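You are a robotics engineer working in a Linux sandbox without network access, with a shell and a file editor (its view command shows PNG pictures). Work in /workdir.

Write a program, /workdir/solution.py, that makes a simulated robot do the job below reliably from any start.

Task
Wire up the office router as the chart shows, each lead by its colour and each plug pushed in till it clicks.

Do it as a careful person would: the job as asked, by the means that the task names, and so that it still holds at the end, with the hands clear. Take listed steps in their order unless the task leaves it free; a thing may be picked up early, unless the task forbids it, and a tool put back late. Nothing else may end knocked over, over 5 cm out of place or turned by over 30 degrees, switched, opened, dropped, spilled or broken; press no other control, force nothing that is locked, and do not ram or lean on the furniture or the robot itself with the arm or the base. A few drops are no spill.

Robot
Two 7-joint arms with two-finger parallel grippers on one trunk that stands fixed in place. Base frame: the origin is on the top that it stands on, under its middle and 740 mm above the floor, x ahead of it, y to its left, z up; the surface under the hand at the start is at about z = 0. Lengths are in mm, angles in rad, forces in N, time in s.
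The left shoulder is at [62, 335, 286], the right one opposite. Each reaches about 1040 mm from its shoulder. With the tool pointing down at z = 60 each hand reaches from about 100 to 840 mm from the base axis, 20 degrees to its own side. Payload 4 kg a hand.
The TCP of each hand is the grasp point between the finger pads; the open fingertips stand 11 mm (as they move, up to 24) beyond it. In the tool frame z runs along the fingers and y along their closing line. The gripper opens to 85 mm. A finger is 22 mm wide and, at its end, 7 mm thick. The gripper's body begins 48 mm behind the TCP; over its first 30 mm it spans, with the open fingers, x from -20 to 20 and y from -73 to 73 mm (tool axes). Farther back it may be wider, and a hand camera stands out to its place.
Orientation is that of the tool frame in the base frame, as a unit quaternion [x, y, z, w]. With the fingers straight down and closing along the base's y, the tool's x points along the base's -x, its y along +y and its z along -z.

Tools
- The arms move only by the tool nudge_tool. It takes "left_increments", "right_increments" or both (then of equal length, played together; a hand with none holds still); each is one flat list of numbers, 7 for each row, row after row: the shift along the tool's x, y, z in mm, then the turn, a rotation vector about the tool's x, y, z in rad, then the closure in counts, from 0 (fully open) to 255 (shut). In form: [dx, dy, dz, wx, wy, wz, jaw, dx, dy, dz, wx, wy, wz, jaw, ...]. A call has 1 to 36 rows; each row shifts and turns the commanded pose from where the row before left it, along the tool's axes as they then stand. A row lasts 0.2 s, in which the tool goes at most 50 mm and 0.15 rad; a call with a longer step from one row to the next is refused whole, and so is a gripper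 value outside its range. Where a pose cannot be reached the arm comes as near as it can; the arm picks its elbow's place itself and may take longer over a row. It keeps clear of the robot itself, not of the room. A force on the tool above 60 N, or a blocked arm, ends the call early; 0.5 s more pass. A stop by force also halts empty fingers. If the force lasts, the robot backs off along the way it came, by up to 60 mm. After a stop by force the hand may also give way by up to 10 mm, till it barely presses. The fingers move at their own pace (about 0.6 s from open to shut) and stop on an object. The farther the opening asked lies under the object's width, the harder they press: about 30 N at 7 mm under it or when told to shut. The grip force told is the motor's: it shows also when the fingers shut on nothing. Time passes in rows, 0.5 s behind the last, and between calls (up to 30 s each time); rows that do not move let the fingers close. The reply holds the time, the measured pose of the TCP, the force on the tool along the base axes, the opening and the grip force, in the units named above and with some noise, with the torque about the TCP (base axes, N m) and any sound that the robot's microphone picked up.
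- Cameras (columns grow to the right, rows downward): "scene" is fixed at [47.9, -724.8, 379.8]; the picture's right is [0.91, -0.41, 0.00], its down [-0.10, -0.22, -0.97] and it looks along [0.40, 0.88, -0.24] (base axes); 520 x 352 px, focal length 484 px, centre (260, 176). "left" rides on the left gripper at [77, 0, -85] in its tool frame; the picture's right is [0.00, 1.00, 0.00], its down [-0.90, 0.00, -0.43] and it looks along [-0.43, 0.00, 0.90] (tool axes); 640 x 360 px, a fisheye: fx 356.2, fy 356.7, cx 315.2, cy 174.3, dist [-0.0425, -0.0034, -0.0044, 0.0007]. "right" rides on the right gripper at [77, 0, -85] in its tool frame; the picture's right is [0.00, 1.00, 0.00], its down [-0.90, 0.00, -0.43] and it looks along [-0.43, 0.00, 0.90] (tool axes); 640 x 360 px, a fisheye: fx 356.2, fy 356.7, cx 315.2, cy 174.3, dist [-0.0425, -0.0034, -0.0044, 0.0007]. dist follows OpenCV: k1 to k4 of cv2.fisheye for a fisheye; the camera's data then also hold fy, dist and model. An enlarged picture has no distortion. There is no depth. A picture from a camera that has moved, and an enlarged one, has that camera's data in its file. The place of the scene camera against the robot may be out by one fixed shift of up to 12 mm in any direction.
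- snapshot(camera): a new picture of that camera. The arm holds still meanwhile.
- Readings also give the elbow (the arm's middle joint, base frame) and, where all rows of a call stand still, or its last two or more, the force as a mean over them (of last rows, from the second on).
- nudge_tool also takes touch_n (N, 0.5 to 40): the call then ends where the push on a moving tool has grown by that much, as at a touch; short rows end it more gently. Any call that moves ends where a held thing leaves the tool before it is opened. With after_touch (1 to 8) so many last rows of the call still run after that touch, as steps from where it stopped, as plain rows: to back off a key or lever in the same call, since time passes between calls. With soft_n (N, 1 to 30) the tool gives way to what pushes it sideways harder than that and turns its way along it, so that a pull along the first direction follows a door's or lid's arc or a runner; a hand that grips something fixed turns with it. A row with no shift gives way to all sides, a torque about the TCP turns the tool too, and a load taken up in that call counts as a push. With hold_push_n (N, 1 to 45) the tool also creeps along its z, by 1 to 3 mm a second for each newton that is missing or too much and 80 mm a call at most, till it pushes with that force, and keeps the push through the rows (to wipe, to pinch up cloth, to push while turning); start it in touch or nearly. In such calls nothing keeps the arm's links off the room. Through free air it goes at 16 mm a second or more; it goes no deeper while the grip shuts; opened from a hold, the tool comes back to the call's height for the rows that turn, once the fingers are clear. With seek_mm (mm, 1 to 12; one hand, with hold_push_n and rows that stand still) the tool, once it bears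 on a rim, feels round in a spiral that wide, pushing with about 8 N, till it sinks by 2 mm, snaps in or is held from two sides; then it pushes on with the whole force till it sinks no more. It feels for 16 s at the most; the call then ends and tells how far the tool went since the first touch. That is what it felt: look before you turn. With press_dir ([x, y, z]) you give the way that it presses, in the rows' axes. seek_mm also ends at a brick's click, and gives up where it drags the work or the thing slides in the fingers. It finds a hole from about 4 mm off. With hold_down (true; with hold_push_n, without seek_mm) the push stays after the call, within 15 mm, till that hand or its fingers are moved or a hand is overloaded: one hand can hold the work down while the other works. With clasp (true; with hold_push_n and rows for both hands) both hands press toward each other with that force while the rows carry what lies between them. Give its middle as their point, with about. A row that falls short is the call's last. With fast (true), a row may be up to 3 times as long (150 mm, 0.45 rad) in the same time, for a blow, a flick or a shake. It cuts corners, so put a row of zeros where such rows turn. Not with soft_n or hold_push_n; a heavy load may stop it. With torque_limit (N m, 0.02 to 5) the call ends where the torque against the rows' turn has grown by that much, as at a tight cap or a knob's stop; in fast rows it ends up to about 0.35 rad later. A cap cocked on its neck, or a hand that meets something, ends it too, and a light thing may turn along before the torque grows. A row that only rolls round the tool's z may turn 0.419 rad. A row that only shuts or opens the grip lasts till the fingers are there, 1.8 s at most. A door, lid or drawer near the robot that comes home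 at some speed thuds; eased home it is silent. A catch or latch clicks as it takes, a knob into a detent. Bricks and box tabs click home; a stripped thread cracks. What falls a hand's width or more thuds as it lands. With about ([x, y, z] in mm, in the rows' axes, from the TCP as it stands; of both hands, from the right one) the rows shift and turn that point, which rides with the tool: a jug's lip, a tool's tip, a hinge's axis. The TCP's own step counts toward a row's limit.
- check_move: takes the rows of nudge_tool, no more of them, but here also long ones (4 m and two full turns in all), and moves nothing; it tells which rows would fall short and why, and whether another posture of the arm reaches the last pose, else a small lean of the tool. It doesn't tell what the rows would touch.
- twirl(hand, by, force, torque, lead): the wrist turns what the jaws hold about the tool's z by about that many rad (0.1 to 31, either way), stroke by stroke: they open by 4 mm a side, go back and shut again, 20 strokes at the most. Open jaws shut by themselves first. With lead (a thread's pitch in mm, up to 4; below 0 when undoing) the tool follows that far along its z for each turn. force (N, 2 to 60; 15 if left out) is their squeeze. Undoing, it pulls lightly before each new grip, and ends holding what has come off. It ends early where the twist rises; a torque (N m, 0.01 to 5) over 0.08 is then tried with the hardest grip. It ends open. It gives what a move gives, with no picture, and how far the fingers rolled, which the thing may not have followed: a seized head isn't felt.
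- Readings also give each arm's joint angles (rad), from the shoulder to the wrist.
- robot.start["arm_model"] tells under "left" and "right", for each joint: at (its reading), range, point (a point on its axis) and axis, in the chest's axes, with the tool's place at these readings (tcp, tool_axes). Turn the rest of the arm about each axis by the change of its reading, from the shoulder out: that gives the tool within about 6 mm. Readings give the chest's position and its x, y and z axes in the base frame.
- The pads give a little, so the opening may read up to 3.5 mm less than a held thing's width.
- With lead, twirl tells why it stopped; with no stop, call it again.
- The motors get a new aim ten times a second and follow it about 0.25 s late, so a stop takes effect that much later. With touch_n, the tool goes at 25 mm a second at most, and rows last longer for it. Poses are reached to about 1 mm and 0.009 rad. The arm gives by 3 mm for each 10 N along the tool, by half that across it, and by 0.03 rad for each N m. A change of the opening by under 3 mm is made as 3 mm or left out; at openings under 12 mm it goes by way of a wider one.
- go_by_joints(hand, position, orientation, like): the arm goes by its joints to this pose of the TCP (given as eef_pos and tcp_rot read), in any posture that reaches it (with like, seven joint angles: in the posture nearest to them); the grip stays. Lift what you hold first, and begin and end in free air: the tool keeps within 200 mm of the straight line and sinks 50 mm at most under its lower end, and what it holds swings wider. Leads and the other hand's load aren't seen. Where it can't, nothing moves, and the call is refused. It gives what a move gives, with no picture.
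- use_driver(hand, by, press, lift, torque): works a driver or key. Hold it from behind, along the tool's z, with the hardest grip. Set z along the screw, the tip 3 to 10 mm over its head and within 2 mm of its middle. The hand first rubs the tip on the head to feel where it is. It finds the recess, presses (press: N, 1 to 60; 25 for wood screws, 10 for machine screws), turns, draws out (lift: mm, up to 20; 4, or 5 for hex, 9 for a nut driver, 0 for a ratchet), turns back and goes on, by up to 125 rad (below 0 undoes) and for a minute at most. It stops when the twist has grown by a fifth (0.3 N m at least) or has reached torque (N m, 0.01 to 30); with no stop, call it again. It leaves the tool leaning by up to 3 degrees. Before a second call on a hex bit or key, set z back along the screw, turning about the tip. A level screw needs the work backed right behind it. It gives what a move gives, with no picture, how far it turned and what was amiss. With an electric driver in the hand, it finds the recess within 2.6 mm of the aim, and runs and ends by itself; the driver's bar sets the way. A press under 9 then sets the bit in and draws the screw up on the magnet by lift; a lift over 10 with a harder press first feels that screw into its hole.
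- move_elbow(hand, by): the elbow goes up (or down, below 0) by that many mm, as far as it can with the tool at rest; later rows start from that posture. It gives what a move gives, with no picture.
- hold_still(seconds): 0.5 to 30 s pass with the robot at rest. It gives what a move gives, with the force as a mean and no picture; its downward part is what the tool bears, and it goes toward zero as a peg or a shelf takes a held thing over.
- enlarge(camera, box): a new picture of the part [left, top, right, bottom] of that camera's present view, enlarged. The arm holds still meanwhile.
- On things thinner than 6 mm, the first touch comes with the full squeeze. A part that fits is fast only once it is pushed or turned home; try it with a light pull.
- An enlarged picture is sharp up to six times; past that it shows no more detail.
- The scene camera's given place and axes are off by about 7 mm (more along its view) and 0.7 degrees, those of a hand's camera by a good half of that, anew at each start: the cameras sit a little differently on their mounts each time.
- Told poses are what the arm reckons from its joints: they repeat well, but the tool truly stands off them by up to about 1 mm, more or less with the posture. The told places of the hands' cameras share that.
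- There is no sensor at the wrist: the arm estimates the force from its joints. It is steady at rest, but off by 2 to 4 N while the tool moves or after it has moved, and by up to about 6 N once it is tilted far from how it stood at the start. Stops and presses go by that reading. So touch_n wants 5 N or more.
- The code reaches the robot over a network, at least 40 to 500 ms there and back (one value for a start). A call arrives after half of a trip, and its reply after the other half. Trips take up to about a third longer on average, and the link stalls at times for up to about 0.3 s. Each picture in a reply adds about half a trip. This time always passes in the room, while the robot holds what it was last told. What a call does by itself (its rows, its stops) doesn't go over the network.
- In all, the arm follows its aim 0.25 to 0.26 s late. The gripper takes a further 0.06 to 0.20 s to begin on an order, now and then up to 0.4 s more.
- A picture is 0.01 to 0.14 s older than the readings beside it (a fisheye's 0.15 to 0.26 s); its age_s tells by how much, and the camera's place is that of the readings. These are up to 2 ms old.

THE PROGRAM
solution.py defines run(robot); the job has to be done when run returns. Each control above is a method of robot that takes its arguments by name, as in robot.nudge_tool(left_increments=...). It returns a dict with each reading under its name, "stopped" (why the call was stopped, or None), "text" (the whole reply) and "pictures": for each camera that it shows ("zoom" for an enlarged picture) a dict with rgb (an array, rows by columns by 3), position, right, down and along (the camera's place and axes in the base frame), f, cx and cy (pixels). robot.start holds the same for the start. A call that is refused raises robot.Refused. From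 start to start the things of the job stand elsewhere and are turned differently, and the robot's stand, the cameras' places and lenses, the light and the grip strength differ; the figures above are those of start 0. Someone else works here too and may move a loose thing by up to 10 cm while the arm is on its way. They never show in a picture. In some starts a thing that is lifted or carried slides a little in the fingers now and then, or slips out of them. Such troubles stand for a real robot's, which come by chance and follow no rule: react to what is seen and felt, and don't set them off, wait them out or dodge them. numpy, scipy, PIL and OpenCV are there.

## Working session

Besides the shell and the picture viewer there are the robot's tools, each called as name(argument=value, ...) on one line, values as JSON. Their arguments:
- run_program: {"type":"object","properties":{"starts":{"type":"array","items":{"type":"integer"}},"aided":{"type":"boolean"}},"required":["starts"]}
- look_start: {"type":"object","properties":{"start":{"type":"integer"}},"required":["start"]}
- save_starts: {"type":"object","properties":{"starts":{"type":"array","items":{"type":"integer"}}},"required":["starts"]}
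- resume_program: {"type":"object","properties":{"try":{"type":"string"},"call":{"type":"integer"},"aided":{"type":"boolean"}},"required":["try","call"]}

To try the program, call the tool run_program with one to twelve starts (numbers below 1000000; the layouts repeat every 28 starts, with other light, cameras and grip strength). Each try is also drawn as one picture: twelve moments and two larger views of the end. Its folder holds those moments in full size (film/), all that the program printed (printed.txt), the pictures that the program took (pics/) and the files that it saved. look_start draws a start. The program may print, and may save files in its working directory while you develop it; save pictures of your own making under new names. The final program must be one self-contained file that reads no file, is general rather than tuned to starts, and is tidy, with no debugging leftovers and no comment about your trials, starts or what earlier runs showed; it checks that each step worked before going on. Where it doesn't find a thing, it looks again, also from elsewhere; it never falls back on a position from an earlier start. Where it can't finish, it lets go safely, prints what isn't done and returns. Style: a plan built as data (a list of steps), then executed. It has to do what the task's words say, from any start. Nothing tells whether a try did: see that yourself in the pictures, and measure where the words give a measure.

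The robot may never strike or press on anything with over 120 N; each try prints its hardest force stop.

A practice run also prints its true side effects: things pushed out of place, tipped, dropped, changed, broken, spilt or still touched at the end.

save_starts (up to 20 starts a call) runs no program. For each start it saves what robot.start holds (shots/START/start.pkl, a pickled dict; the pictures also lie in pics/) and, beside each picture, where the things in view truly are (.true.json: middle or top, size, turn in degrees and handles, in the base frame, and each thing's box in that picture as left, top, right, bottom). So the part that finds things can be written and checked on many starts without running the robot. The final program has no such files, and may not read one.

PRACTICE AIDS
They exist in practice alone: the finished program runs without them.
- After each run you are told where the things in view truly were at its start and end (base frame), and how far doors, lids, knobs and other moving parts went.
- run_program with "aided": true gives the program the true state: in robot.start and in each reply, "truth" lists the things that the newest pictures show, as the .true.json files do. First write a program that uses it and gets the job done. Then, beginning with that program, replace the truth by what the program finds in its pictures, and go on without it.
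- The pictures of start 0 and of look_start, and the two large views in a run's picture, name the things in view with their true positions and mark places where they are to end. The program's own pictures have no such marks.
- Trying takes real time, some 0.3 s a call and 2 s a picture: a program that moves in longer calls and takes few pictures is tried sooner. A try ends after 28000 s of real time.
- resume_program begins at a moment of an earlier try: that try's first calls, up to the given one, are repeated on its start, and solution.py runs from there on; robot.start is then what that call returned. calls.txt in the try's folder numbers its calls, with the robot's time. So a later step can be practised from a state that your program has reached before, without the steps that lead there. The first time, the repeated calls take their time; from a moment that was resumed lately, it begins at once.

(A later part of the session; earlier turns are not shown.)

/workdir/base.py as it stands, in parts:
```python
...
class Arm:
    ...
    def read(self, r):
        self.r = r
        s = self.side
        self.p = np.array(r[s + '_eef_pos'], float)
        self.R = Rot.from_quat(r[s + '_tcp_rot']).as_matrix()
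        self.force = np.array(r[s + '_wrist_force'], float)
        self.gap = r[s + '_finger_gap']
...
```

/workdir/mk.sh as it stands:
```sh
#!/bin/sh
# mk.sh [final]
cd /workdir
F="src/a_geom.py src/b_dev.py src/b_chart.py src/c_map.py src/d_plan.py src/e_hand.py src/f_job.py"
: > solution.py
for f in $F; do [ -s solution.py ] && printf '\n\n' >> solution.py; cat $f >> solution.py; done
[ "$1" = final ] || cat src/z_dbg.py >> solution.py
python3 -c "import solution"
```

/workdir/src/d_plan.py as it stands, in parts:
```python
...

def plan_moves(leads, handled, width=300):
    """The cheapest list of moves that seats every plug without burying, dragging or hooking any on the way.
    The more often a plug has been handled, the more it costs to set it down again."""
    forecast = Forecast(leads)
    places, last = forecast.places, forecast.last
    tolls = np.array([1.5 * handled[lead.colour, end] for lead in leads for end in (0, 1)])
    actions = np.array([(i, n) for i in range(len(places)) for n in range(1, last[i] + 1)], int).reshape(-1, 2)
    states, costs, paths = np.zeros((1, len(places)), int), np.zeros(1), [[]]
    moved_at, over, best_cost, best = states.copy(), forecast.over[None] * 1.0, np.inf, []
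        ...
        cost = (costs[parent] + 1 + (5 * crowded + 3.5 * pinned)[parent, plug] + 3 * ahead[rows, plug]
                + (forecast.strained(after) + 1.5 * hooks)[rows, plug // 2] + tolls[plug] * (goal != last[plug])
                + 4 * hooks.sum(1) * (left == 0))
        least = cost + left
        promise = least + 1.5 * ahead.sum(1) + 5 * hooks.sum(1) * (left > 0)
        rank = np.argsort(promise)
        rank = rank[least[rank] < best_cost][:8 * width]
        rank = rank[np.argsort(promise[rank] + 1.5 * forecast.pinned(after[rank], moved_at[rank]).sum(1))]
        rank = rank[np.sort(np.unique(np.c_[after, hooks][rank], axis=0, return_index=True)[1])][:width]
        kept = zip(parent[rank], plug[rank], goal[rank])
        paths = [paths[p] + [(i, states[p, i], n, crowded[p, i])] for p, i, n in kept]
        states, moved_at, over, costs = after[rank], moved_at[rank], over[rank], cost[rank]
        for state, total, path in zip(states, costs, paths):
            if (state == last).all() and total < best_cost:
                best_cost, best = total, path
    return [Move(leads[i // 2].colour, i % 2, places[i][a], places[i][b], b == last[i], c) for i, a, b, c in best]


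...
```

```bash
cd /workdir && cat src/f_job.py
```

```text
# ---- The job ----

GRIP_BEHIND = 3.5
OPENING = 22.0
CARRY_Z = 60.0
STANDOFF = 45.0
LOOKOUTS = [(357, 0, 410), (340, 170, 330), (340, -170, 330), (290, 0, 430)]
LOOKING_DOWN = attitude(0, rad(-18))
PECKS = [(0, 0), (0, -2), (0, 2), (0, -4), (2, 0), (-2, 0), (0, 4)]
ROCKING = rad([4, 8, 4, 0, -4, -8, 0])
Grasp = namedtuple("Grasp", "hand tilt turn opening")
Seat = namedtuple("Seat", "hand place axes")
# A push along a way: the force read when free, the TCP's place at home, how far short of that a plug
# is already in the hole, and the most force to use there.
Push = namedtuple("Push", "way free home entered most")


def holding(pose, z, tilt):
    """The pose of the TCP that holds a plug whose middle is at a pose and height."""
    axes = attitude(pose[2], tilt)
    tips = spot(pose, z - 4.2 + 9 * abs(np.sin(tilt))) - GRIP_BEHIND * heading(pose[2])
    return tips - TIPS_BEYOND * axes[:, 2], axes


class Job:
    """What is known of the desk, and the steps that change it."""

    def __init__(self, robot):
        self.robot, self.hands = robot, [Hand(robot, "left"), Hand(robot, "right")]
        self.active, self.parked = None, set()
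        self.chart, self.fronts, self.seated, self.firm = None, {}, {}, set()
        self.handled, self.in_vain, self.troubles, self.tugged_at = Counter(), Counter(), defaultdict(list), []

    @property
    def face(self):
        """How far ahead the nearest device begins."""
        return min(front[0] for front in self.fronts.values())

    def park(self, hand):
        if hand not in self.parked:
            hand.swing([400, hand.sign * 520, 440], attitude(hand.sign * rad(50)))
            self.parked.add(hand)

    def use(self, hand):
        """Bring a hand over the desk, with the other one out of its way."""
        if hand is not self.active:
            self.park(self.hands[hand is self.hands[0]])
            self.parked.discard(hand)
            self.active = hand
            hand.swing(LOOKOUTS[0], LOOKING_DOWN)

    def calibrate(self, hand):
        """Find how the hand's camera sits on its mount, with the open fingers before the bare table."""
        self.use(hand)
        fits = []
        for x, y in (270, 80), (290, 180), (250, -20):
            hand.move([x, hand.sign * y, 200], attitude(0, rad(-25)), opening=85, rest=1)
            fits.append(fit_mount(hand.look([140, 0, 500, 360]).data, hand.gap))
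            if fits[-1][1] > 0.72:
                break
        hand.mount_error = max(fits, key=lambda fit: fit[1])[0]

    def read_wiring(self, hand):
        """Find the chart and read it; where a word is hidden or unclear, look from another side."""
        self.use(hand)
        middle = 60
        for aside, z in product((0, -70, 70, -140, 140), (400, 450)):
            hand.move([380, middle + aside, z], attitude(0, rad(42 - (z - 400) / 10)), rest=2)
            score, pose = find_chart(hand.look())
            if score > 0.5:
                middle = pose[1]
                self.chart = read_chart(hand.look_at(spot(pose, CHART_Z), 350), pose)
                if self.chart:
                    return
        raise Setback("the chart could not be read")

    def find_fronts(self, hand):
        """Go along the row of devices till each has been recognised by its print."""
        self.use(hand)
        found = {}
        for x, y in (380, 180), (380, -150), (380, 20), (330, 100), (330, -100), (420, 240), (420, -240):
            hand.move([x, hand.sign * y, TRAVEL_Z], attitude(0, rad(15)), rest=2)
            for name, (score, pose) in find_devices(hand.look(), DEVICES).items():
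                if score > found.get(name, (0.62,))[0]:
                    found[name] = score, pose
            if len(found) == len(DEVICES):
                self.fronts = {name: pose for name, (_, pose) in found.items()}
                return
        raise Setback("not found: " + ", ".join(name for name in DEVICES if name not in found))

    def measure_fronts(self, hand):
        """Each hand measures the fronts for itself, from straight ahead, so that its own errors cancel."""
        self.use(hand)
        for name, front in sorted(self.fronts.items(), key=lambda item: hand.sign * item[1][1]):
            axes = attitude(front[2], rad(13))
            place = min((spot(shifted(front, -60, left), 120) for left in range(-100, 101, 25)),
                        key=lambda place: hand.strain(place, axes) + abs(place[1] - front[1]) / 100)
            hand.move(place, axes, rest=2)
            view = hand.look_at(spot(front, SOCKET_Z), min(360, 140 + 1.1 * DEVICES[name]["width"]))
            score, pose = fit_device(view, name, front)
            hand.fronts[name] = pose if score > 0.62 else front

    def home(self, colour, end, hand=None):
        """The pose of a plug that sits in its socket; a lead's end 0 takes the socket on the left."""
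        fronts = hand.fronts if hand else self.fronts
        sockets = sorted(self.chart[colour], key=lambda socket: -self.fronts[socket[0]][1])
        name, label = sockets[end]
        return shifted(fronts[name], -PLUGS[colour].front, DEVICES[name]["sockets"][label])

    def loose(self, colour):
        return [end for end in (0, 1) if (colour, end) not in self.seated]

    def survey(self):
        """The leads as they lie. While a plug is missing, look again from elsewhere."""
        hand = self.active
        sides = [front[1] for front in self.fronts.values()]
        middle, width = (min(sides) + max(sides)) / 2, int(np.ptp(sides)) + 340
        plugs, fields = {colour: [] for colour in PLUGS}, []
        for n, place in enumerate(LOOKOUTS):
            hand.swing(place, LOOKING_DOWN)
            views = [hand.look(box) for box in ([40, 0, 340, 300], [300, 0, 600, 300])]
            fields.append(field := ColourMap(views, (self.face - 150, middle, 0), 10, (330, width), 1))
            for colour, known in plugs.items():
                for score, pose in find_plugs(field, colour, self.table(field)):
                    new = all(np.hypot(*(pose - old)[:2]) > 15 for old, _ in known)
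                    if new and score > (0.55 if n < 2 else 0.46) and shifted(pose, 14)[0] < self.face - 2:
                        known.append((pose, trace_cord(field, colour, pose)))
            if all(len(known) >= len(self.loose(colour)) for colour, known in plugs.items()):
                break
        return [self.lead(colour, known[:2], fields[0]) for colour, known in plugs.items()]

    def table(self, field):
        return field.points[..., 0] < self.face - 6

    def lead(self, colour, plugs, field):
        """Give each plug on the table its socket. More of them than expected means that one may be out;
        one that is missing lies where the cord leads."""
        for end in (0, 1):
            if len(plugs) > len(self.loose(colour)) and (colour, end) in self.seated.keys() - self.firm:
                self.attempt(self.press, colour, end)
        homes, loose = [self.home(colour, end) for end in (0, 1)], self.loose(colour)
        sockets = [home for end, home in enumerate(homes) if end not in loose]
        known = [(pose, SOCKET_Z) for pose in sockets] + [(pose, PLUG_MIDDLE) for pose, _ in plugs]
        if len(known) == 1:
            plugs = plugs + [far_end(field, colour, *known[0])]
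        ends, tails = list(homes), [None, None]
        for end, plug in zip(loose, sorted(plugs[:len(loose)], key=lambda plug: -plug[0][1])):
            ends[end], tails[end] = plug
        shows = cord_points(field, colour, self.table(field))
        cord = field.eye.at_height(shows, cord_heights(shows[:, :2], sockets)[:, None])[:, :2]
        course = whole_course(field, colour, [pose if tail else on_table(field, pose, SOCKET_Z)
                                              for pose, tail in zip(ends, tails)])
        return Lead(colour, ends, [tail is None for tail in tails], homes, cord, tails, course)

    def path(self, move, grasp):
        """The hand's poses: over the plug, at it, lifted, before the goal and at the goal."""
        start = shifted(move.start, turn=grasp.turn)
        drawn_back = np.r_[min(start[0], self.face - 55), start[1:]]
        before = shifted(move.goal, -STANDOFF) if move.seat else move.goal
        stations = [(start, 130), (start, PLUG_MIDDLE), (drawn_back, CARRY_Z), (before, CARRY_Z),
                    (move.goal, SOCKET_Z if move.seat else PLUG_MIDDLE)]
        return [holding(pose, z, grasp.tilt) for pose, z in stations]

    def awkwardness(self, move, grasp):
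        path = self.path(move, grasp)
        return (max(grasp.hand.strain(*pose) for pose in path)
                + sum(intrusion(*path[i], grasp.opening, self.fronts) for i in (1, 4))
                + abs(grasp.tilt - 0.05) + 3 * abs(grasp.turn) + 0.1 * (grasp.hand is not self.active))

    def choose_grasp(self, ways, turns=(0,)):
        """Of some ways (cost, move, opening), the easiest that a hand can go, and how it grips."""
        ranked = []
        for (cost, move, opening), hand, tilt, turn in product(ways, self.hands, (0, 13, 24, -12), turns):
            grasp = Grasp(hand, rad(tilt), -np.sign(move.start[2]) * rad(turn), opening + 0.45 * turn)
            if intrusion(*self.path(move, grasp)[1], grasp.opening, self.fronts) < 3:
                ranked.append((cost + self.awkwardness(move, grasp), move, grasp))
        for _, move, grasp in sorted(ranked, key=lambda item: item[0])[:10]:
            self.use(grasp.hand)
            if grasp.hand.reaches(self.path(move, grasp)):
                return move, grasp
        raise Setback("no hand gets at the lead there")

    def reach_down(self, hand, place, axes, allowance):
        """Lower the open fingers, feeling for anything in their way."""
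        hand.go(place + 45 * UP, axes)
        hand.move(place, step=5, touch_n=8)
        if hand.place[2] - place[2] > allowance:
            raise Setback("the fingers met something on their way down")

    def pick_up(self, move):
        """Grip a plug for its move or, for want of reach, for a part of it. Where cords lie close by,
        the fingertips stay above them."""
        row = shifted(move.goal, -STAGING_ROW) if move.seat else move.goal
        halts = [(3, move._replace(goal=np.array([row[0], y, row[2]]), seat=False), OPENING)
                 for y in (row[1], (row[1] + move.start[1]) / 2)]
        move, grasp = self.choose_grasp([(0, move, OPENING)] + halts, turns=(0, 20, 35))
        hand = grasp.hand
        hand.go(*self.path(move, grasp)[0], opening=grasp.opening, rest=2)
        field = ColourMap([hand.look_at(spot(move.start, PLUG_MIDDLE), 170)], move.start, 10, (90, 90), 3)
        found = find_plugs(field, move.colour, np.linalg.norm(field.points - field.middle, axis=2) < 15, 2)
        if not found or found[0][0] < 0.45 or np.abs((found[0][1] - move.start) / [8, 8, 0.3]).max() > 1:
            raise Setback(f"the {move.colour} plug is not where it was seen")
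        move = move._replace(start=found[0][1], goal=self.home(move.colour, move.end, hand) if move.seat else move.goal)
        place, axes = self.path(move, grasp)[1]
        self.reach_down(hand, place + 2.5 * (move.crowding > 0.15) * UP, axes, 5)
        too_high = hand.place[2] - place[2]
        hand.shut(PLUGS[move.colour].width)
        return move, grasp, too_high, self.inspect(grasp, move.colour, too_high)

    def deliver(self, move, grasp, too_high, ahead):
        """Carry the plug to its goal. One that is held too far askew for its socket is laid down before it."""
        hand, (_, (place, _), lifted, before, _) = grasp.hand, self.path(move, grasp)
        hand.go(place + [0.4 * (lifted[0][0] - place[0]), 0, 12], step=10)
        hand.go(lifted[0] + too_high * UP, step=15)
        hand.go(before[0] + too_high * UP, before[1], step=20, turn=0.08, touch_n=15)
        if move.seat and abs(ahead) < 5.5:
            self.insert(move, grasp, too_high, ahead)
        else:
            self.let_go(hand)

    def tug(self, move, leads):
        """Draw a plug that the fingers cannot get at into the open by its cord."""
        ways = []
        for cost, hold, end, opening in plan_tugs(leads, move, self.face, self.tugged_at)[:30]:
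            flip = -np.pi * np.round((hold[2] + end[2]) / (2 * np.pi))
            start, goal = shifted(hold, turn=flip), shifted(end, turn=flip)
            ways.append((cost, move._replace(start=start, goal=goal, seat=False), opening))
        move, grasp = self.choose_grasp(ways)
        hand, (over, (place, axes), _, _, (end, end_axes)) = grasp.hand, self.path(move, grasp)
        self.tugged_at.append(move.start)
        hand.go(*over, opening=grasp.opening)
        self.reach_down(hand, place - (2 + 9 * abs(np.sin(grasp.tilt))) * UP, axes, 3)
        hand.move(opening=0)
        if hand.gap < 1:
            raise Setback(f"the fingers missed the {move.colour} cord")
        hand.go(place + 8 * UP, step=10)
        hand.move(end + 8 * UP, end_axes, step=10, turn=0.08, touch_n=7)
        self.let_go(hand)

    def inspect(self, grasp, colour, too_high, expected=0.0):
        """Check that the fingers hold the plug and nothing else; how far ahead of its intended place it sits."""
        hand = grasp.hand
        if not -2.2 < hand.gap - PLUGS[colour].width < 0.7:
            raise Setback(f"the fingers do not hold the {colour} plug, or not alone")
        yaw = np.arctan2(-hand.aim_axes[0, 1], hand.aim_axes[1, 1])
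        middle = hand.place - holding([0, 0, yaw], 0, grasp.tilt)[0] - too_high * UP
        ahead, other = plug_in_fingers(hand.look_at(middle, 180), colour, np.r_[middle[:2], yaw], middle[2])
        if other > 0.1:
            raise Setback(f"the fingers hold a cord with the {colour} plug")
        return expected if ahead is None else ahead

    def insert(self, move, grasp, too_high, ahead):
        """Set the plug to its socket and push till it clicks; where it meets the rim, try close by."""
        hand, colour, (forward, left, _) = grasp.hand, move.colour, frame(move.goal)
        place, axes = holding(shifted(move.goal, -ahead), SOCKET_Z + too_high, grasp.tilt)
        nose = PLUGS[colour].nose
        tip = axes.T @ (spot(shifted(move.goal, PLUGS[colour].front + nose), SOCKET_Z) - place)
        hand.go(place - STANDOFF * forward, axes, step=15, rest=1)
        for aside, above in PECKS:
            if abs(self.inspect(grasp, colour, too_high, ahead) - ahead) > 2.2:
                raise Setback(f"the {colour} plug slid in the fingers")
            home = place + aside * left + above * UP
            hand.go(home - (nose + 3) * forward, step=10)
            hand.settle(np.array([left, UP]))
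            push = Push(forward, hand.force, home, nose - 2.5, 25)
            hand.clicked = False
            hand.move(home, step=3, touch_n=10)
            if self.push(hand, push):
                self.rock(hand, push, tip)
            hand.move(hand.place)
            if hand.clicked:
                self.seated[colour, move.end] = Seat(hand, hand.place + ahead * forward, hand.aim_axes)
                return self.release(hand, forward)
            hand.go(home - 25 * forward, axes, step=8, rest=1)
        raise Setback(f"the {colour} plug did not go into its socket")

    def push(self, hand, push):
        """Push on in small steps, giving way sideways, till the click; True if the plug is in the hole but sticks.
        The full force is used only once the plug is nearer to home than it could be on the rim."""
        while not hand.clicked and (hand.aim - push.home) @ push.way < 25:
            load = hand.force - push.free
            entered = (push.home - hand.place) @ push.way < push.entered
            if -load @ push.way > (push.most if entered else 17):
                return entered
            aside = np.clip((load - load @ push.way * push.way) * [0.25, 0.25, 0.15], -1, 1)
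            if not hand.move(hand.aim + 3.5 * push.way + aside):
                break
        return False

    def rock(self, hand, push, tip):
        """A plug that lay aslant is held aslant and won't latch: keep pushing, and swing it about its tip."""
        level = hand.aim_axes
        for pitch in ROCKING:
            axes = Rotation.from_rotvec(pitch * np.cross(push.way, UP)).as_matrix() @ level
            shift = (hand.aim_axes - axes) @ tip
            if not hand.clicked and not intrusion(hand.place + shift, axes, hand.gap, self.fronts):
                hand.move(hand.aim + shift, axes, turn=0.035)
                self.push(hand, push)

    def release(self, hand, forward):
        hand.move(opening=OPENING)
        hand.move(spot(hand.aim - 12 * forward, TRAVEL_Z), step=20)

    def let_go(self, hand):
        """Lay whatever the fingers hold on the table, clear of the devices, open them and lift them away."""
        holds = hand.jaw == 255
        tips = hand.aim + TIPS_BEYOND * hand.aim_axes[:, 2]
        if holds and hand.gap > 1 and tips[2] > 9:
            if tips[0] > self.face - 60:
                hand.move(hand.aim - [tips[0] - self.face + 62, 0, 0], step=8)
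            hand.move(hand.aim - (tips[2] - 6) * UP, step=5, touch_n=6)
        if holds:
            hand.move(opening=OPENING + (8 if tips[2] > 20 else 0))
            hand.move(hand.aim + 35 * UP, step=15)
        hand.rise(opening=60 if holds else None, step=20)

    def press(self, colour, end):
        """Take a seated plug again and press it home; one that is not there counts as loose again."""
        seat = self.seated[colour, end]
        hand = seat.hand
        forward = heading(self.home(colour, end, hand)[2])
        self.use(hand)
        hand.go(spot(seat.place - 2 * forward, TRAVEL_Z), seat.axes, opening=OPENING)
        self.reach_down(hand, seat.place - 2 * forward, seat.axes, 4)
        hand.settle(np.eye(3), 0.6)
        hand.move(opening=0)
        if abs(hand.gap - PLUGS[colour].width) > 2.2:
            del self.seated[colour, end]
            raise Setback(f"a {colour} plug has come out")
        hand.clicked = False
        self.push(hand, Push(forward, hand.force, seat.place, np.inf, 22))
        hand.move(hand.place)
        self.firm.add((colour, end))
        self.release(hand, forward)

    def attempt(self, step, *arguments):
        """Run a step and give its result; after a setback give False, and leave the hand empty and clear."""
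        try:
            return step(*arguments) or True
        except (Setback, self.robot.Refused) as setback:
            print(f"Setback: {setback}.")
            if self.active:
                self.let_go(self.active)
            return False

    def work_on(self, move, leads):
        """Make a planned move; where the plug has given trouble lying as it does now, free it first."""
        plug = move.colour, move.end
        self.firm.clear()
        self.handled[plug] += 1
        self.in_vain[plug] += 1
        if sum(weight for pose, weight in self.troubles[plug] if np.hypot(*(move.start - pose)[:2]) < 12) >= 1:
            self.troubles[plug].clear()
            self.attempt(self.tug, move, leads)
        elif not (held := self.attempt(self.pick_up, move)):
            self.troubles[plug].append((move.start, 1))
        elif not self.attempt(self.deliver, *held):
            self.troubles[plug].append((move.start, 0.5))
        else:
            self.in_vain[plug] = 0

    def wire(self):
        """Plan the moves from a look, make the first and look again; a stubborn plug waits its turn. When
        none is left on the table, press on every seated one, since a cord may have worked it loose."""
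        for _ in range(60):
            for hand in self.hands:
                if hand.popped:
                    self.firm.clear()
                hand.popped = False
            leads = self.survey()
            moves = plan_moves(leads, self.handled)
            unchecked = self.seated.keys() - self.firm
            if moves:
                self.work_on(min(moves, key=lambda move: self.in_vain[move.colour, move.end] // 5), leads)
            elif not unchecked:
                return
            else:
                for plug in sorted(unchecked, key=lambda plug: (self.seated[plug].hand is not self.active,
                                                                self.seated[plug].place[1])):
                    self.attempt(self.press, *plug)

    def clear(self):
        for hand in self.hands:
            self.park(hand)


def run(robot):
    job = Job(robot)
    left, right = job.hands
    plan = [
        (job.calibrate, left),
        (job.read_wiring, left),
        (job.find_fronts, left),
        (job.measure_fronts, left),
        (job.calibrate, right),
        (job.measure_fronts, right),
        (job.wire,),
    ]
    for step, *arguments in plan:
        if not job.attempt(step, *arguments):
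            break
    job.attempt(job.clear)
    for colour in PLUGS:
        if job.loose(colour):
            print(f"Not done: {len(job.loose(colour))} of the {colour} lead's plugs.")
```

```bash
cd /workdir && cat src/e_hand.py src/c_map.py
```

```text
# ---- The arms ----

SHOULDER = np.array([62.0, 335.0, 286.0])
WRIST_BEHIND = 310.0
TIPS_BEYOND = 24.0
TRAVEL_Z, SWING_Z = 150.0, 280.0
POSTURE = [0.2, 0.6, -0.6, 1.0, 0.1, 1.9, 2.2]


class Setback(Exception):
    """A step did not work; what to do next is planned from a new look."""


class Hand:
    """One arm: keeps the pose it was last told to take, and its camera's true mount."""

    def __init__(self, robot, side):
        self.robot, self.side, self.sign = robot, side, 1 if side == "left" else -1
        self.jaw, self.mount_error, self.fronts = 0, np.zeros(6), {}
        self.clicked = self.popped = False
        self._read(robot.start)
        self.aim, self.aim_axes = self.place, self.axes

    def _read(self, reply):
        self.place = np.array(reply[self.side + "_eef_pos"], float)
        self.axes = Rotation.from_quat(reply[self.side + "_tcp_rot"]).as_matrix()
        self.force = np.array(reply.get(self.side + "_mean force", reply[self.side + "_wrist_force"]), float)
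        self.gap = reply[self.side + "_finger_gap"]
        self.clicked |= any(word in str(reply.get("heard")) for word in ("snap", "click"))
        self.popped |= "pop" in str(reply.get("heard"))

    def _rows(self, stations, step, turn):
        """Straight runs through the stations (place, axes), as rows of increments."""
        rows, place, axes = [], self.aim, self.aim_axes
        for goal, goal_axes in stations:
            spin = Rotation.from_matrix(axes.T @ goal_axes).as_rotvec()
            n = max(1, int(np.ceil(max(np.linalg.norm(goal - place) / step, np.linalg.norm(spin) / turn))))
            for i in range(n):
                now = axes @ Rotation.from_rotvec(spin * i / n).as_matrix()
                rows.append([*(now.T @ (goal - place) / n), *(spin / n), self.jaw])
            place, axes = goal, goal_axes
        return rows

    def _increments(self, rows):
        return {self.side + "_increments": [float(value) for row in rows for value in row]}

    def reaches(self, stations):
        return "fall short" not in self.robot.check_move(**self._increments(self._rows(stations, 100, 0.5)))["text"]

    def move(self, place=None, axes=None, opening=None, step=40.0, turn=0.12, rest=0, **options):
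        """Go straight to a pose; False if the arm was stopped or fell short."""
        place = self.aim if place is None else np.array(place, float)
        axes = self.aim_axes if axes is None else axes
        if opening is not None:
            self.jaw = int(round(255 * (1 - opening / 85.0)))
        rows = self._rows([(place, axes)], step, turn) + [[0] * 6 + [self.jaw]] * rest
        for first in range(0, len(rows), 36):
            reply = self.robot.nudge_tool(**self._increments(rows[first:first + 36]), **options)
            self._read(reply)
            if reply["stopped"] or "out of reach" in reply["text"]:
                self.aim = self.place
                if not np.allclose(axes, self.aim_axes) or not reply["stopped"]:
                    self.aim_axes = self.axes
                return False
        self.aim, self.aim_axes = place, axes
        return True

    def go(self, *pose, **options):
        if not self.move(*pose, **options):
            raise Setback(f"the {self.side} hand did not get where it was sent")

    def shut(self, width):
        """Close on a thing of that width by degrees, so that the fingers don't jam on a cord beside it."""
        for opening in width - 1, width - 5, 0:
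            self.move(opening=opening)

    def rise(self, **options):
        self.move(spot(self.aim, max(TRAVEL_Z, self.aim[2])), **options)

    def swing(self, place, axes):
        """Go high over the desk by the joints, with open fingers; this restores the arm's usual posture."""
        if self.jaw or self.aim[2] < SWING_Z:
            self.move(spot((self.aim + place) / 2, max(SWING_Z, self.aim[2])), opening=85)
        try:
            reply = self.robot.go_by_joints(hand=self.side, position=[float(value) for value in place], like=POSTURE,
                                            orientation=Rotation.from_matrix(axes).as_quat().tolist())
        except self.robot.Refused:
            return self.go(place, axes, rest=2)
        self._read(reply)
        self.aim, self.aim_axes = (self.place, self.axes) if reply["stopped"] else (np.array(place, float), axes)

    def settle(self, across, tolerance=0.35):
        """Trim the arm's own error along the given directions."""
        goal = self.aim
        for _ in range(4):
            error = across.T @ across @ (goal - self.place)
            if np.linalg.norm(error) < tolerance:
                break
            self.aim = goal - 0.8 * error
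            self.move(goal)

    def _view(self, data):
        place, axes = mount(self.mount_error)
        return View(data, self.place + self.axes @ place, axes @ self.axes.T)

    def look(self, box=None):
        """A picture with the camera's true place; the tool's axes come finer from it than from the readings."""
        if box is None:
            data = self.robot.snapshot(camera=self.side)["pictures"][self.side]
        else:
            data = self.robot.enlarge(camera=self.side, box=[int(value) for value in box])["pictures"]["zoom"]
        self.axes = np.array([data["right"], data["down"], data["along"]]).T @ MOUNT_AXES
        return self._view(data)

    def look_at(self, point, size):
        """An enlarged picture of the square of that many pixels round a point."""
        view = self._view(self.robot.start["pictures"][self.side])
        u, v = np.clip(view.project(np.asarray(point, float)), size / 2, np.array(view.rgb.shape[1::-1]) - size / 2)
        return self.look([u - size / 2, v - size / 2, u + size / 2, v + size / 2])

    def strain(self, place, axes):
        """How far a pose lies outside the arm's easy range: by the wrist's distance, and by its last joint."""
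        wrist = place - WRIST_BEHIND * axes[:, 2] - SHOULDER * [1, self.sign, 1]
        span = np.linalg.norm(wrist)
        twist = self.sign * (np.arctan2(wrist[1], wrist[0]) - np.arctan2(-axes[0, 1], axes[1, 1]))
        return max(262 - span, span - 690, 0) / 10 + max(twist + 0.15, 0) / 0.15


def gripper_outline(opening):
    """Points on the outside of the fingers and of the gripper's body, in the tool frame."""
    back = np.arange(0, 130, 6.0)
    thick = np.interp(back, [30, 38, 55, 60, 96, 102], [11, 16, 17, 23, 23, 41])
    wide = np.interp(back, [12, 18, 45, 55, 100], [*(opening / 2 + np.array([9, 16, 28, 34])), 68])
    return np.vstack([np.c_[x * thick, y * wide, TIPS_BEYOND - back] for x in (1, -1) for y in np.linspace(-1, 1, 7)])


def intrusion(place, axes, opening, fronts):
    """How deep the gripper would come into the devices, with a little room to spare."""
    points, deepest = place + gripper_outline(opening) @ axes.T, 0
    for name, front in fronts.items():
        ahead, left, up = frame(front) @ (points - spot(front)).T
        inside = np.minimum.reduce([ahead, DEVICES[name]["width"] / 2 - np.abs(left), DEVICES[name]["height"] - up])
        deepest = max(deepest, inside.max() + 1.5)
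    return deepest
# ---- Seeing the leads ----

# A plug's body: its width, where it ends ahead of the plug's middle, how high above the middle its
# edges run, where its end shows from behind, and the length of the nose that goes into the socket.
Plug = namedtuple("Plug", "width front edge shows nose")
POWER_PLUG, NETWORK_PLUG = Plug(13.0, 12.6, 4.0, 12.4, 10.0), Plug(14.0, 11.7, 5.5, 10.9, 13.0)
PLUGS = dict(black=POWER_PLUG, yellow=NETWORK_PLUG, blue=NETWORK_PLUG, red=NETWORK_PLUG)
PLUG_MIDDLE = 6.5
BOOT_END = 25.0
CORD_LENGTH, CORD_Z = 400.0, 3.0
TRACE_STEP = 3.0
# The cord behind a plug: poses along it that face the plug, and the colour that lies uppermost at each.
Tail = namedtuple("Tail", "poses on_top")


def frame(pose):
    """Rows: ahead, left and up of a pose (x, y, yaw)."""
    return np.array([heading(pose[2]), heading(pose[2] + np.pi / 2), UP])


def spot(pose, z=0.0):
    return np.array([pose[0], pose[1], z])


def shifted(pose, ahead=0.0, left=0.0, turn=0.0):
    return pose + [ahead, left, turn] @ frame(pose)


class ColourMap:
    """Pictures from one place laid on a level rectangle, as how much each point looks like each lead."""

    def __init__(self, views, pose, z, size, scale):
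        self.eye, self.middle, self.axes, self.scale = views[0], spot(pose, z), frame(pose)[:2], scale
        self.half = np.array(size) / 2
        cols, rows = np.meshgrid(*(np.arange(n * scale) / scale - n / 2 for n in size))
        self.points = self.middle + np.dstack([cols, rows]) @ self.axes
        rgb, self.seen = np.zeros(self.points.shape, np.float32), np.zeros(cols.shape, bool)
        white = np.median(np.vstack([view.rgb[::4, ::4].reshape(-1, 3) for view in views]), 0) + 1
        for view in views:
            fresh = view.sees(self.points) & ~self.seen
            rgb[fresh] = sample(view.rgb, view.project(self.points))[fresh] / white
            self.seen |= fresh
        rgb[~self.seen] = 1
        r, g, b = np.moveaxis(blur(rgb, 0.25 * scale + 0.15), 2, 0)
        self.light = np.maximum.reduce([r, g, b]) + 0.05
        table = cv2.medianBlur(np.clip(self.light * 120, 1, 255).astype(np.uint8), 41 * scale | 1) / np.float32(120)
        self.shade = self.light / table
        hues = dict(yellow=2 * g - b - np.maximum(r, g), red=r - g - np.abs(g - b), blue=b - np.maximum(r, g))
        self.tints = {name: hue / self.light for name, hue in hues.items()}
        self.maps = {name: self.level(tint - 0.04, 0.2) for name, tint in self.tints.items()}
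        tinted = cv2.dilate(np.maximum.reduce(list(self.maps.values())), self.square(2))
        self.maps["black"] = self.level((0.85 - self.shade) * (1 - tinted * (self.shade > 0.55)), 0.3)

    def square(self, side):
        return np.ones((side * self.scale | 1,) * 2, np.uint8)

    def level(self, raw, weakest):
        """A map scaled to its strongest value nearby, so that an edge lies at one half."""
        share = raw / np.maximum(cv2.dilate(raw, self.square(5)), weakest)
        return blur(np.clip(2 * share - 0.5, 0, 1), 0.4 * self.scale)

    def at(self, image, points):
        """The values of one of the maps where these points of the room show."""
        level = self.eye.at_height(points, self.middle[2])
        return sample(image, ((level - self.middle) @ self.axes.T + self.half) * self.scale)


@cache
def plug_probes(colour):
    """Points (ahead, left, up) on and round a plug's outline, its outer side there, how far above or below
    them the silhouette runs, and weights that give 1 for a clean silhouette."""
    plug = PLUGS[colour]
    outline = [([a, s * plug.width / 2], [0, s], plug.edge, 3) for a in np.arange(-11, 11, 3.0) for s in (1, -1)]
    outline += [([plug.front, b], [1, 0], plug.edge, 5) for b in (-4.5, -3.5, 3.5, 4.5)]
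    outline += [([a, s * radius], [0, s], 0, 3)
                for a, radius in ((-19, 3.9), (-22, 3.5), (-25, 2.8), (-30, 2.2)) for s in (1, -1)]
    probes = [([*np.add(point, np.multiply(out, step)), 0], [*out, 0], rise, -np.sign(step) * weight)
              for point, out, rise, weight in outline for step in (-1.8, -0.9, 0.9, 2)]
    points, outward, rises, weights = map(np.array, zip(*probes))
    return points, outward, rises, 2 * weights / np.abs(weights).sum()


def plug_scores(field, colour, pose, shifts=np.zeros((1, 3)), z=PLUG_MIDDLE):
    """How well the map shows a plug at a pose, for each shift along the pose's own axes."""
    probes, outward, rises, weights = plug_probes(colour)
    axes = frame(pose)
    facing = np.sign(outward @ axes @ (field.eye.position - spot(pose)))
    points = spot(pose, z) + (probes + shifts[:, None]) @ axes - np.outer(facing * rises, UP)
    return field.at(field.maps[colour], points) @ weights


def find_plugs(field, colour, allowed, count=6):
    """The likeliest plugs of a colour that lie on the table where allowed, as (score, pose), best first."""
    bulk = blur(cv2.morphologyEx(field.maps[colour], cv2.MORPH_CLOSE, field.square(11)), 4.0 * field.scale) * allowed
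    shifts = np.mgrid[-6:16:2, -2:2.1:1, 0:1].reshape(3, -1).T
    found = []
    while len(found) < count and bulk.max() > 0.3:
        peak = field.points[np.unravel_index(bulk.argmax(), bulk.shape)]
        bulk[np.linalg.norm(field.points - peak, axis=2) < 15] = 0
        poses = [np.r_[peak[:2], yaw] for yaw in rad(np.arange(-180, 180, 10))]
        scores = np.array([plug_scores(field, colour, pose, shifts) for pose in poses])
        turn, shift = np.unravel_index(scores.argmax(), scores.shape)
        pose = poses[turn] + shifts[shift] @ frame(poses[turn])
        best = minimize(lambda p: -plug_scores(field, colour, p)[0], pose, method="Nelder-Mead",
                        options=dict(initial_simplex=pose + np.diag([1, 1, 0.08, 0])[:, :3], xatol=0.01, fatol=1e-3))
        found.append((-best.fun, best.x))
    found.sort(key=lambda item: -item[0])
    return [item for i, item in enumerate(found)
            if all(np.hypot(*(item[1] - other[1])[:2]) > 13 for other in found[:i])]


def cord_points(field, colour, allowed):
    """The points of the map that show a lead, without specks and slivers of shadow."""
    mask = ((field.maps[colour] > 0.5) & allowed).astype(np.uint8)
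    _, labels, stats, _ = cv2.connectedComponentsWithStats(cv2.morphologyEx(mask, cv2.MORPH_OPEN, np.ones((2, 2))))
    large = (stats[:, cv2.CC_STAT_AREA] > 90 * field.scale ** 2)[labels] & (labels > 0)
    step = 2 * field.scale
    return field.points[::step, ::step][large[::step, ::step]]


def trace_cord(field, colour, pose, length=180):
    """Follow a cord back from its plug, across the gaps where others lie on it."""
    turns = rad([-20, -14, -9, -5, -2, 0, 2, 5, 9, 14, 20])
    paths, scores = shifted(pose, -BOOT_END)[None, None], np.zeros(1)
    for _ in range(int(length / TRACE_STEP)):
        yaw = paths[:, -1, 2:] + turns
        x, y = paths[:, -1, :1] - TRACE_STEP * np.cos(yaw), paths[:, -1, 1:2] - TRACE_STEP * np.sin(yaw)
        seen = field.at(field.maps[colour], np.dstack([x, y, np.full(x.shape, CORD_Z)]))
        totals, tips = (scores[:, None] + seen - 9 * turns ** 2).ravel(), np.dstack([x, y, yaw]).reshape(-1, 3)
        rank = np.argsort(-totals)
        rank = rank[np.sort(np.unique(np.round(tips[rank] * [1, 1, 12]), axis=0, return_index=True)[1])][:60]
        paths, scores = np.concatenate([paths[rank // len(turns)], tips[rank, None]], 1), totals[rank]
    return tail_along(field, paths[0])


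def tail_along(field, poses):
    points = np.c_[poses[:, :2], np.full(len(poses), CORD_Z)]
    seen = np.array([field.at(field.maps[name], points) for name in PLUGS])
    on_top = np.where(seen.max(0) > 0.5, np.array(list(PLUGS))[seen.argmax(0)], "")
    return Tail(poses, np.where(field.at(field.shade, points) < 0.68, "black", on_top))


def on_table(field, pose, z):
    """The pose on the table at which a plug at that height shows."""
    return np.r_[field.eye.at_height(spot(pose, z), PLUG_MIDDLE)[:2], pose[2]]


def whole_course(field, colour, ends):
    """A lead from one plug to the other, traced from both ends."""
    first, second = (np.vstack([[shifted(pose, ahead) for ahead in np.arange(0, -BOOT_END, -TRACE_STEP)],
                                trace_cord(field, colour, pose, 0.6 * CORD_LENGTH).poses]) for pose in ends)
    apart = np.linalg.norm(first[:, None, :2] - second[:, :2], axis=2)
    apart[np.indices(apart.shape).sum(0) * TRACE_STEP < 0.9 * CORD_LENGTH] = np.inf
    a, b = np.unravel_index(apart.argmin(), apart.shape)
    return tail_along(field, np.vstack([first[:a], second[b::-1]]))


def far_end(field, colour, pose, z):
    """Where a lead's other plug must be, and its tail, from following the whole cord."""
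    poses, on_top = trace_cord(field, colour, on_table(field, pose, z), CORD_LENGTH)
    poses = np.c_[poses[:, :2], wrap(poses[:, 2] + np.pi)]
    return shifted(poses[-1], BOOT_END), Tail(poses[:-62:-1], on_top[:-62:-1])


def plug_in_fingers(view, colour, pose, z):
    """For a plug thought to be held at a pose: how far ahead of that it sits (None if its edge does not
    show), and how much of the room between the fingers shows something else."""
    plug = PLUGS[colour]
    field = ColourMap([view], pose, z + plug.edge, (60, 18), 3)
    ahead, left = np.moveaxis((field.points - field.middle) @ field.axes.T, 2, 0)
    foreign = np.max([tint for name, tint in field.tints.items() if name != colour], 0)
    other = (foreign > 0.25) & (foreign * field.light > 0.3)
    if colour == "black":
        body = -np.log(field.light)
    else:
        body = np.clip(field.tints[colour], 0, None)
        other |= (body < 0.08) & (np.abs(left) < 5) & (np.abs(ahead + 2) < 7)
    other = other[np.abs(ahead + 2) < 9].mean()
    ahead, body = ahead[0] - plug.shows, body[np.abs(left[:, 0]) < 4].mean(0)
    fall = np.convolve(body, [-1, -1, -1, 0, 1, 1, 1], "same") * (np.abs(ahead) < 8)
    return ahead[np.argmax(fall > 0.55 * fall.max())] if fall.max() > 0.55 else None, other
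```

```bash
cd /workdir && time python3 t24.py '300' '300;np.c_[after, hooks][rank]=>np.c_[np.where(after == last, -1, (after + 2) // 3), hooks][rank]' '300;np.c_[after, hooks][rank]=>np.c_[np.where(after == last, -1, (after + 5) // 6), hooks][rank]' '300;np.c_[after, hooks][rank]=>np.c_[np.where(after == last, -1, (after + 2) // 3), hooks][rank];8 * width=>30 * width' '300;np.c_[after, hooks][rank]=>np.c_[np.where(after == last, -1, (after + 5) // 6), hooks][rank];8 * width=>30 * width'
```

```text
300 2.7s [86.2 44.1 36.3 25.1 23.4 19.9 22.6 21.8] sum 279.5 [15, 14, 14, 13, 13, 12, 10, 13]
300;np.c_[after, hooks][rank]=>np.c_[np.where(after == last, -1, (after + 2) // 3), hooks] 2.3s [78.5 37.5 36.4 23.2 23.1 21.7 22.6 21.6] sum 264.6 [16, 14, 14, 11, 12, 12, 10, 13]
300;np.c_[after, hooks][rank]=>np.c_[np.where(after == last, -1, (after + 5) // 6), hooks] 1.9s [59.4 35.9 35.4 23.2 25.3 22.  22.8 16.4] sum 240.4 [15, 14, 13, 11, 12, 12, 9, 10]
300;np.c_[after, hooks][rank]=>np.c_[np.where(after == last, -1, (after + 2) // 3), hooks] 7.1s [73.1 37.5 36.4 23.2 23.1 21.7 22.6 21.6] sum 259.3 [15, 14, 14, 11, 12, 12, 10, 13]
300;np.c_[after, hooks][rank]=>np.c_[np.where(after == last, -1, (after + 5) // 6), hooks] 7.7s [59.4 35.9 35.4 23.2 25.  21.9 22.8 17.1] sum 240.7 [15, 14, 13, 11, 12, 14, 9, 11]
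real	3m15.036s
user	2m47.387s
sys	0m27.200s
```

```bash
cd /workdir && (time python3 t24.py '700;np.c_[after, hooks][rank]=>np.c_[np.where(after == last, -1, (after + 5) // 6), hooks][rank]' '300;np.c_[after, hooks][rank]=>np.c_[np.where(after == last, -1, (after + 9) // 10), hooks][rank]' > v/a.txt 2>&1) & cd /workdir && V=1 python3 t24.py '700;np.c_[after, hooks][rank]=>np.c_[np.where(after == last, -1, (after + 9) // 10), hooks][rank]' '1200;np.c_[after, hooks][rank]=>np.c_[np.where(after == last, -1, (after + 5) // 6), hooks][rank]'; wait; cat /workdir/v/a.txt
```

```text
700;np.c_[after, hooks][rank]=>np.c_[np.where(after == last, -1, (after + 9) // 10), hooks 5.0s [42.5 34.8 34.3 23.2 24.1 26.8 22.8 16.2] sum 224.8 [13, 13, 12, 11, 11, 13, 9, 10]
    292 B0@55 Y0@297 K0 R0@112 K1@188 R0 B0 B1@-110 R1 B1 K1 Y1 Y0
    288 Y1@105 Y1 Y0@177 Y0 K1@-92 K0 R1@-230 R1 K1 R0@-108 B0 R0 B1
    294 Y1@125 B0 B1@-190 B1 R1@-230 R0@-108 Y0 R1 K0 Y1 K1 R0
    301 K0 K1@148 Y0 Y1@105 R1@-170 R0 R1 Y1 K1 B1 B0
    291 K0 K1 B1@-230 B0@-125 R1@-170 R0 R1 Y1 Y0 B0 B1
    289 K0@103 Y0@317 K0 K1@108 R1@-170 R0 K1 B0 B1@-110 R1 B1 Y1 Y0
    295 R1@-170 R0 K0 R1 Y1 Y0 K1 B0 B1
    110 K1 B0@-45 B1@-110 B0 R1 B1 R0 Y1 K0 Y0
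1200;np.c_[after, hooks][rank]=>np.c_[np.where(after == last, -1, (after + 5) // 6), hooks 8.7s [42.9 34.8 34.  23.2 23.6 21.9 22.8 15.7] sum 218.9 [13, 13, 15, 11, 11, 14, 9, 9]
    292 B0@55 Y0@297 K0 R0@112 K1@188 R0 B0 R1@-270 B1 R1 K1 Y1 Y0
    288 Y1@85 Y1 Y0@177 Y0 K1@-92 K0 R1@-250 R1 K1 R0@-108 B0 R0 B1
    294 R1@-10 B1@-250 B1 B0@-105 Y0@257 Y0 K0@63 K0 K1@128 R0@52 R1 R0 Y1 K1 B0
    301 K0 K1@148 Y0 Y1@105 R1@-170 R0 R1 Y1 K1 B1 B0
    291 K0 K1@128 R0@-8 B1 B0@55 R1 R0 B0 Y1 K1 Y0
    289 Y0@317 Y1@245 K0@203 K1@128 R1@-130 R0 B1@-230 R1 K1 Y1 K0 B0 B1 Y0
    295 R1@-170 R0 K0 R1 Y1 Y0 K1 B0 B1
    110 K1 B0@-105 R1 B1 B0 R0 Y1 K0 Y0
700;np.c_[after, hooks][rank]=>np.c_[np.where(after == last, -1, (after + 5) // 6), hooks] 6.0s [42.9 35.9 35.4 23.2 24.4 21.9 22.8 15.7] sum 222.2 [13, 14, 13, 11, 11, 14, 9, 9]
300;np.c_[after, hooks][rank]=>np.c_[np.where(after == last, -1, (after + 9) // 10), hooks 2.8s [54.5 35.9 35.4 23.2 24.4 27.8 22.8 16.2] sum 240.2 [14, 14, 13, 11, 11, 14, 9, 10]
real	1m33.142s
user	1m22.151s
sys	0m8.173s
```

```bash
cd /workdir && python3 - <<'E'
p='src/d_plan.py'; s=open(p).read()
s=s.replace("""        rank = rank[np.sort(np.unique(np.c_[after, hooks][rank], axis=0, return_index=True)[1])][:width]
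""","""        roughly = np.c_[np.where(after == last, -1, (after + 5) // 6), hooks]
        rank = rank[np.sort(np.unique(roughly[rank], axis=0, return_index=True)[1])][:width]
""").replace("handled, width=300","handled, width=700")
open(p,'w').write(s)
E
./mk.sh && cat src/z_dbg.py && cat brief.py && cat show.py
```

```text
# ---- development recorder ----
import pickle, traceback
np.set_printoptions(precision=1, suppress=True, linewidth=220)
LOG, KEPT, STACK = [], [], ['']
def log(*a): LOG.append('  ' * (len(STACK) - 1) + ' '.join(str(x) for x in a))
def brief(x):
    if isinstance(x, Hand): return x.side
    if isinstance(x, Move): return 'Move(%s%d %s->%s %s %.2f)' % (x.colour, x.end, x.start * [1, 1, 57.3], x.goal[:2], 'SEAT' if x.seat else 'stage', x.crowding)
    if isinstance(x, Grasp): return 'Grasp(%s t%d r%d o%d)' % (x.hand.side, round(np.degrees(x.tilt)), round(np.degrees(x.turn)), x.opening)
    if isinstance(x, Push): return '%s %s %s' % (x.way, x.free, x.home)
    if isinstance(x, Lead): return '%s %s' % (x.colour[:3], ' '.join('in' if s else str(e * [1, 1, 57.3]) for e, s in zip(x.ends, x.seated)))
    if isinstance(x, (list, tuple)): return '[' + ', '.join(brief(y) for y in x) + ']'
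    if isinstance(x, float): return '%.2f' % x
    return str(x)
def traced(owner, name, args=True):
    f = owner[name] if isinstance(owner, dict) else getattr(owner, name)
    def g(*a, **k):
        log('>' + name, brief(a[1:]) if args else ''); STACK.append(name)
        try: r = f(*a, **k)
        except Setback as e: log('!!', e); raise
        finally: STACK.pop()
        if r is not None: log('=' + name, brief(r))
        return r
    if isinstance(owner, dict): owner[name] = g
    else: setattr(owner, name, g)
for n in [n for n in vars(Job) if n in 'calibrate read_wiring find_fronts measure_fronts survey choose_grasp pick_up deliver inspect insert push let_go press tug rock'.split()]: traced(Job, n, n not in ('choose_grasp', 'tug', 'deliver'))
traced(globals(), 'plan_moves', False); traced(globals(), 'read_chart', False); traced(globals(), 'best_pairing', False); traced(globals(), 'find_chart', False); traced(globals(), 'plug_in_fingers', False)
_look = Hand.look
def look(self, box=None):
    v = _look(self, box)
    d = dict(v.data); d['rgb'] = cv2.imencode('.png', d['rgb'])[1]
    KEPT.append(dict(tag=STACK[-1], side=self.side, data=d, place=self.place, axes=self.axes, err=self.mount_error, gap=self.gap, truth=self.robot.truth))
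    T = [t for t in self.robot.truth or [] if 'plug' in t['name'] and (STACK[-1] == 'survey' or np.linalg.norm((t['centre'] - self.place)[:2]) < 30)]
    log('pic', len(KEPT) - 1, 'T:' if T else '', ' '.join('%s(%d,%d,%d,%d,%d)' % (t['name'][:3], *t['centre'], t['yaw'] + 90, t['tilt']) for t in T))
    return v
Hand.look = look
class Recorder:
    def __init__(self, robot): self.r, self.start, self.Refused, self.truth, self.n = robot, robot.start, robot.Refused, None, 0
    def __getattr__(self, name):
        def call(**k):
            self.n += 1
            try: r = getattr(self.r, name)(**k)
            except self.Refused as e: log('#%d REFUSED' % self.n, name, str(e)[:200]); raise
            if r['pictures']: self.truth = r.get('truth')
            s = k.get('hand') or ('left' if 'left_increments' in k else 'right')
            if name == 'check_move':
                if 'fall short' in r['text']: log('#%d check' % self.n, r['text'][:200])
            elif s + '_eef_pos' in r:
                log('#%d %.0fs' % (self.n, r['time']), s[0], np.array(r[s + '_eef_pos']), 'F', np.array(r[s + '_wrist_force']), 'g', r[s + '_finger_gap'], r.get('heard') or '', (r['stopped'] or '')[:110],
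                    [l[:200] for l in r['text'].split('\n') if 'out of reach' in l] or '', 'J', np.array(r[s + '_joint angles']))
            return r
        return call
_run = run
def run(robot):
    try: _run(Recorder(robot))
    except Exception: print(traceback.format_exc())
    finally:
        pickle.dump(KEPT, open('out.pkl', 'wb')); open('log.txt', 'w').write('\n'.join(LOG))
import sys, re, glob
# compact digest of a run's log: one line a step
def digest(d, full=False):
    L = open(d + '/log.txt').read().split('\n')
    out, cur = [], None
    for l in L:
        s = l.strip()
        if re.match(r'>(carry|pick_up|press|tug)\b', s) and len(l) - len(s) <= 2:
            cur = [s.split()[0][1:] if not s.startswith('>press') else s[1:]]; out.append(cur); pecks = 0
        if cur is None: continue
        if s.startswith('=choose_grasp'):
            cur.append(re.sub(r'\s+', ' ', s[14:]).replace('Move', '').replace('Grasp', ''))
        elif s.startswith('=plug_in_fingers'):
            m = re.findall(r'-?[\d.]+|None', s); cur.append('i(%s,%.2f)' % (m[0], float(m[1])))
        elif s.startswith('>rock'): cur.append('rock')
        elif s.startswith('!!'):
            if s not in cur: cur.append(s)
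        elif s.startswith('#'):
            n = s.split()[0]
            if not any(c.startswith('#') for c in cur): cur.append(n)
            if 'snap' in s or 'click' in s: cur.append('snap')
            if ' pop' in s: cur.append('POP')
            if 'thud' in s: cur.append('THUD')
            if 'stopped' in s and 'as much as was asked' not in s: cur.append('STOP[' + s[s.index('stopped'):][:90] + ']')
            elif 'stopped' in s: cur.append('t')
            if 'out of reach' in s: cur.append('REACH')
            if 'REFUSED' in s: cur.append('REFUSED')
            if 'check' in s: cur.append('chk')
    return out
if __name__ == '__main__':
    ALL = '-a' in sys.argv
    for pat in sys.argv[1:]:
        for d in sorted(glob.glob('runs/' + pat)):
            print('==', d)
            D = digest(d)
            print(len([c for c in D if c[0] in ('carry', 'pick_up')]), 'carries', len([c for c in D if c[0].startswith('press')]), 'presses')
            for c in D:
                t = ' '.join(c)
                odd = re.search(r'!!|POP|rock|THUD|STOP|REACH|REFUSED|chk|^tug|^right|^press.*snap|t t t', t)
                if ALL or odd: print(t[:230])
# show.py run  [s = surveys | list of picture numbers]
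from lib import *
from sheet import sheet
d = 'runs/' + sys.argv[1]; K = load(d)
def top(i):
    views = [view_of(K[i]), view_of(K[i + 1])]
    X, Y = np.meshgrid(np.arange(470, 130, -1.), np.arange(400, -400, -1.), indexing='ij')
    P = np.dstack([X, Y, np.full(X.shape, 10.)]); im = np.zeros(P.shape, np.float32)
    for v in views:
        s = v.sees(P); im[s] = sample(v.rgb, v.project(P))[s]
    return im
if sys.argv[2] == 's':
    idx = [i for i, k in enumerate(K) if k['tag'] == 'survey'][::2]
    a, b = (int(x) for x in sys.argv[3:5]) if len(sys.argv) > 3 else (0, 15)
    sheet([(i, top(i)) for i in idx[a:b]], 3, 520, rot=False)
else:
    ids = [int(x) for x in sys.argv[2:]]
    sheet([((i, K[i]['tag']), K[i]['data']['rgb']) for i in ids], min(5, len(ids)), 300 if len(ids) > 3 else 450)
```

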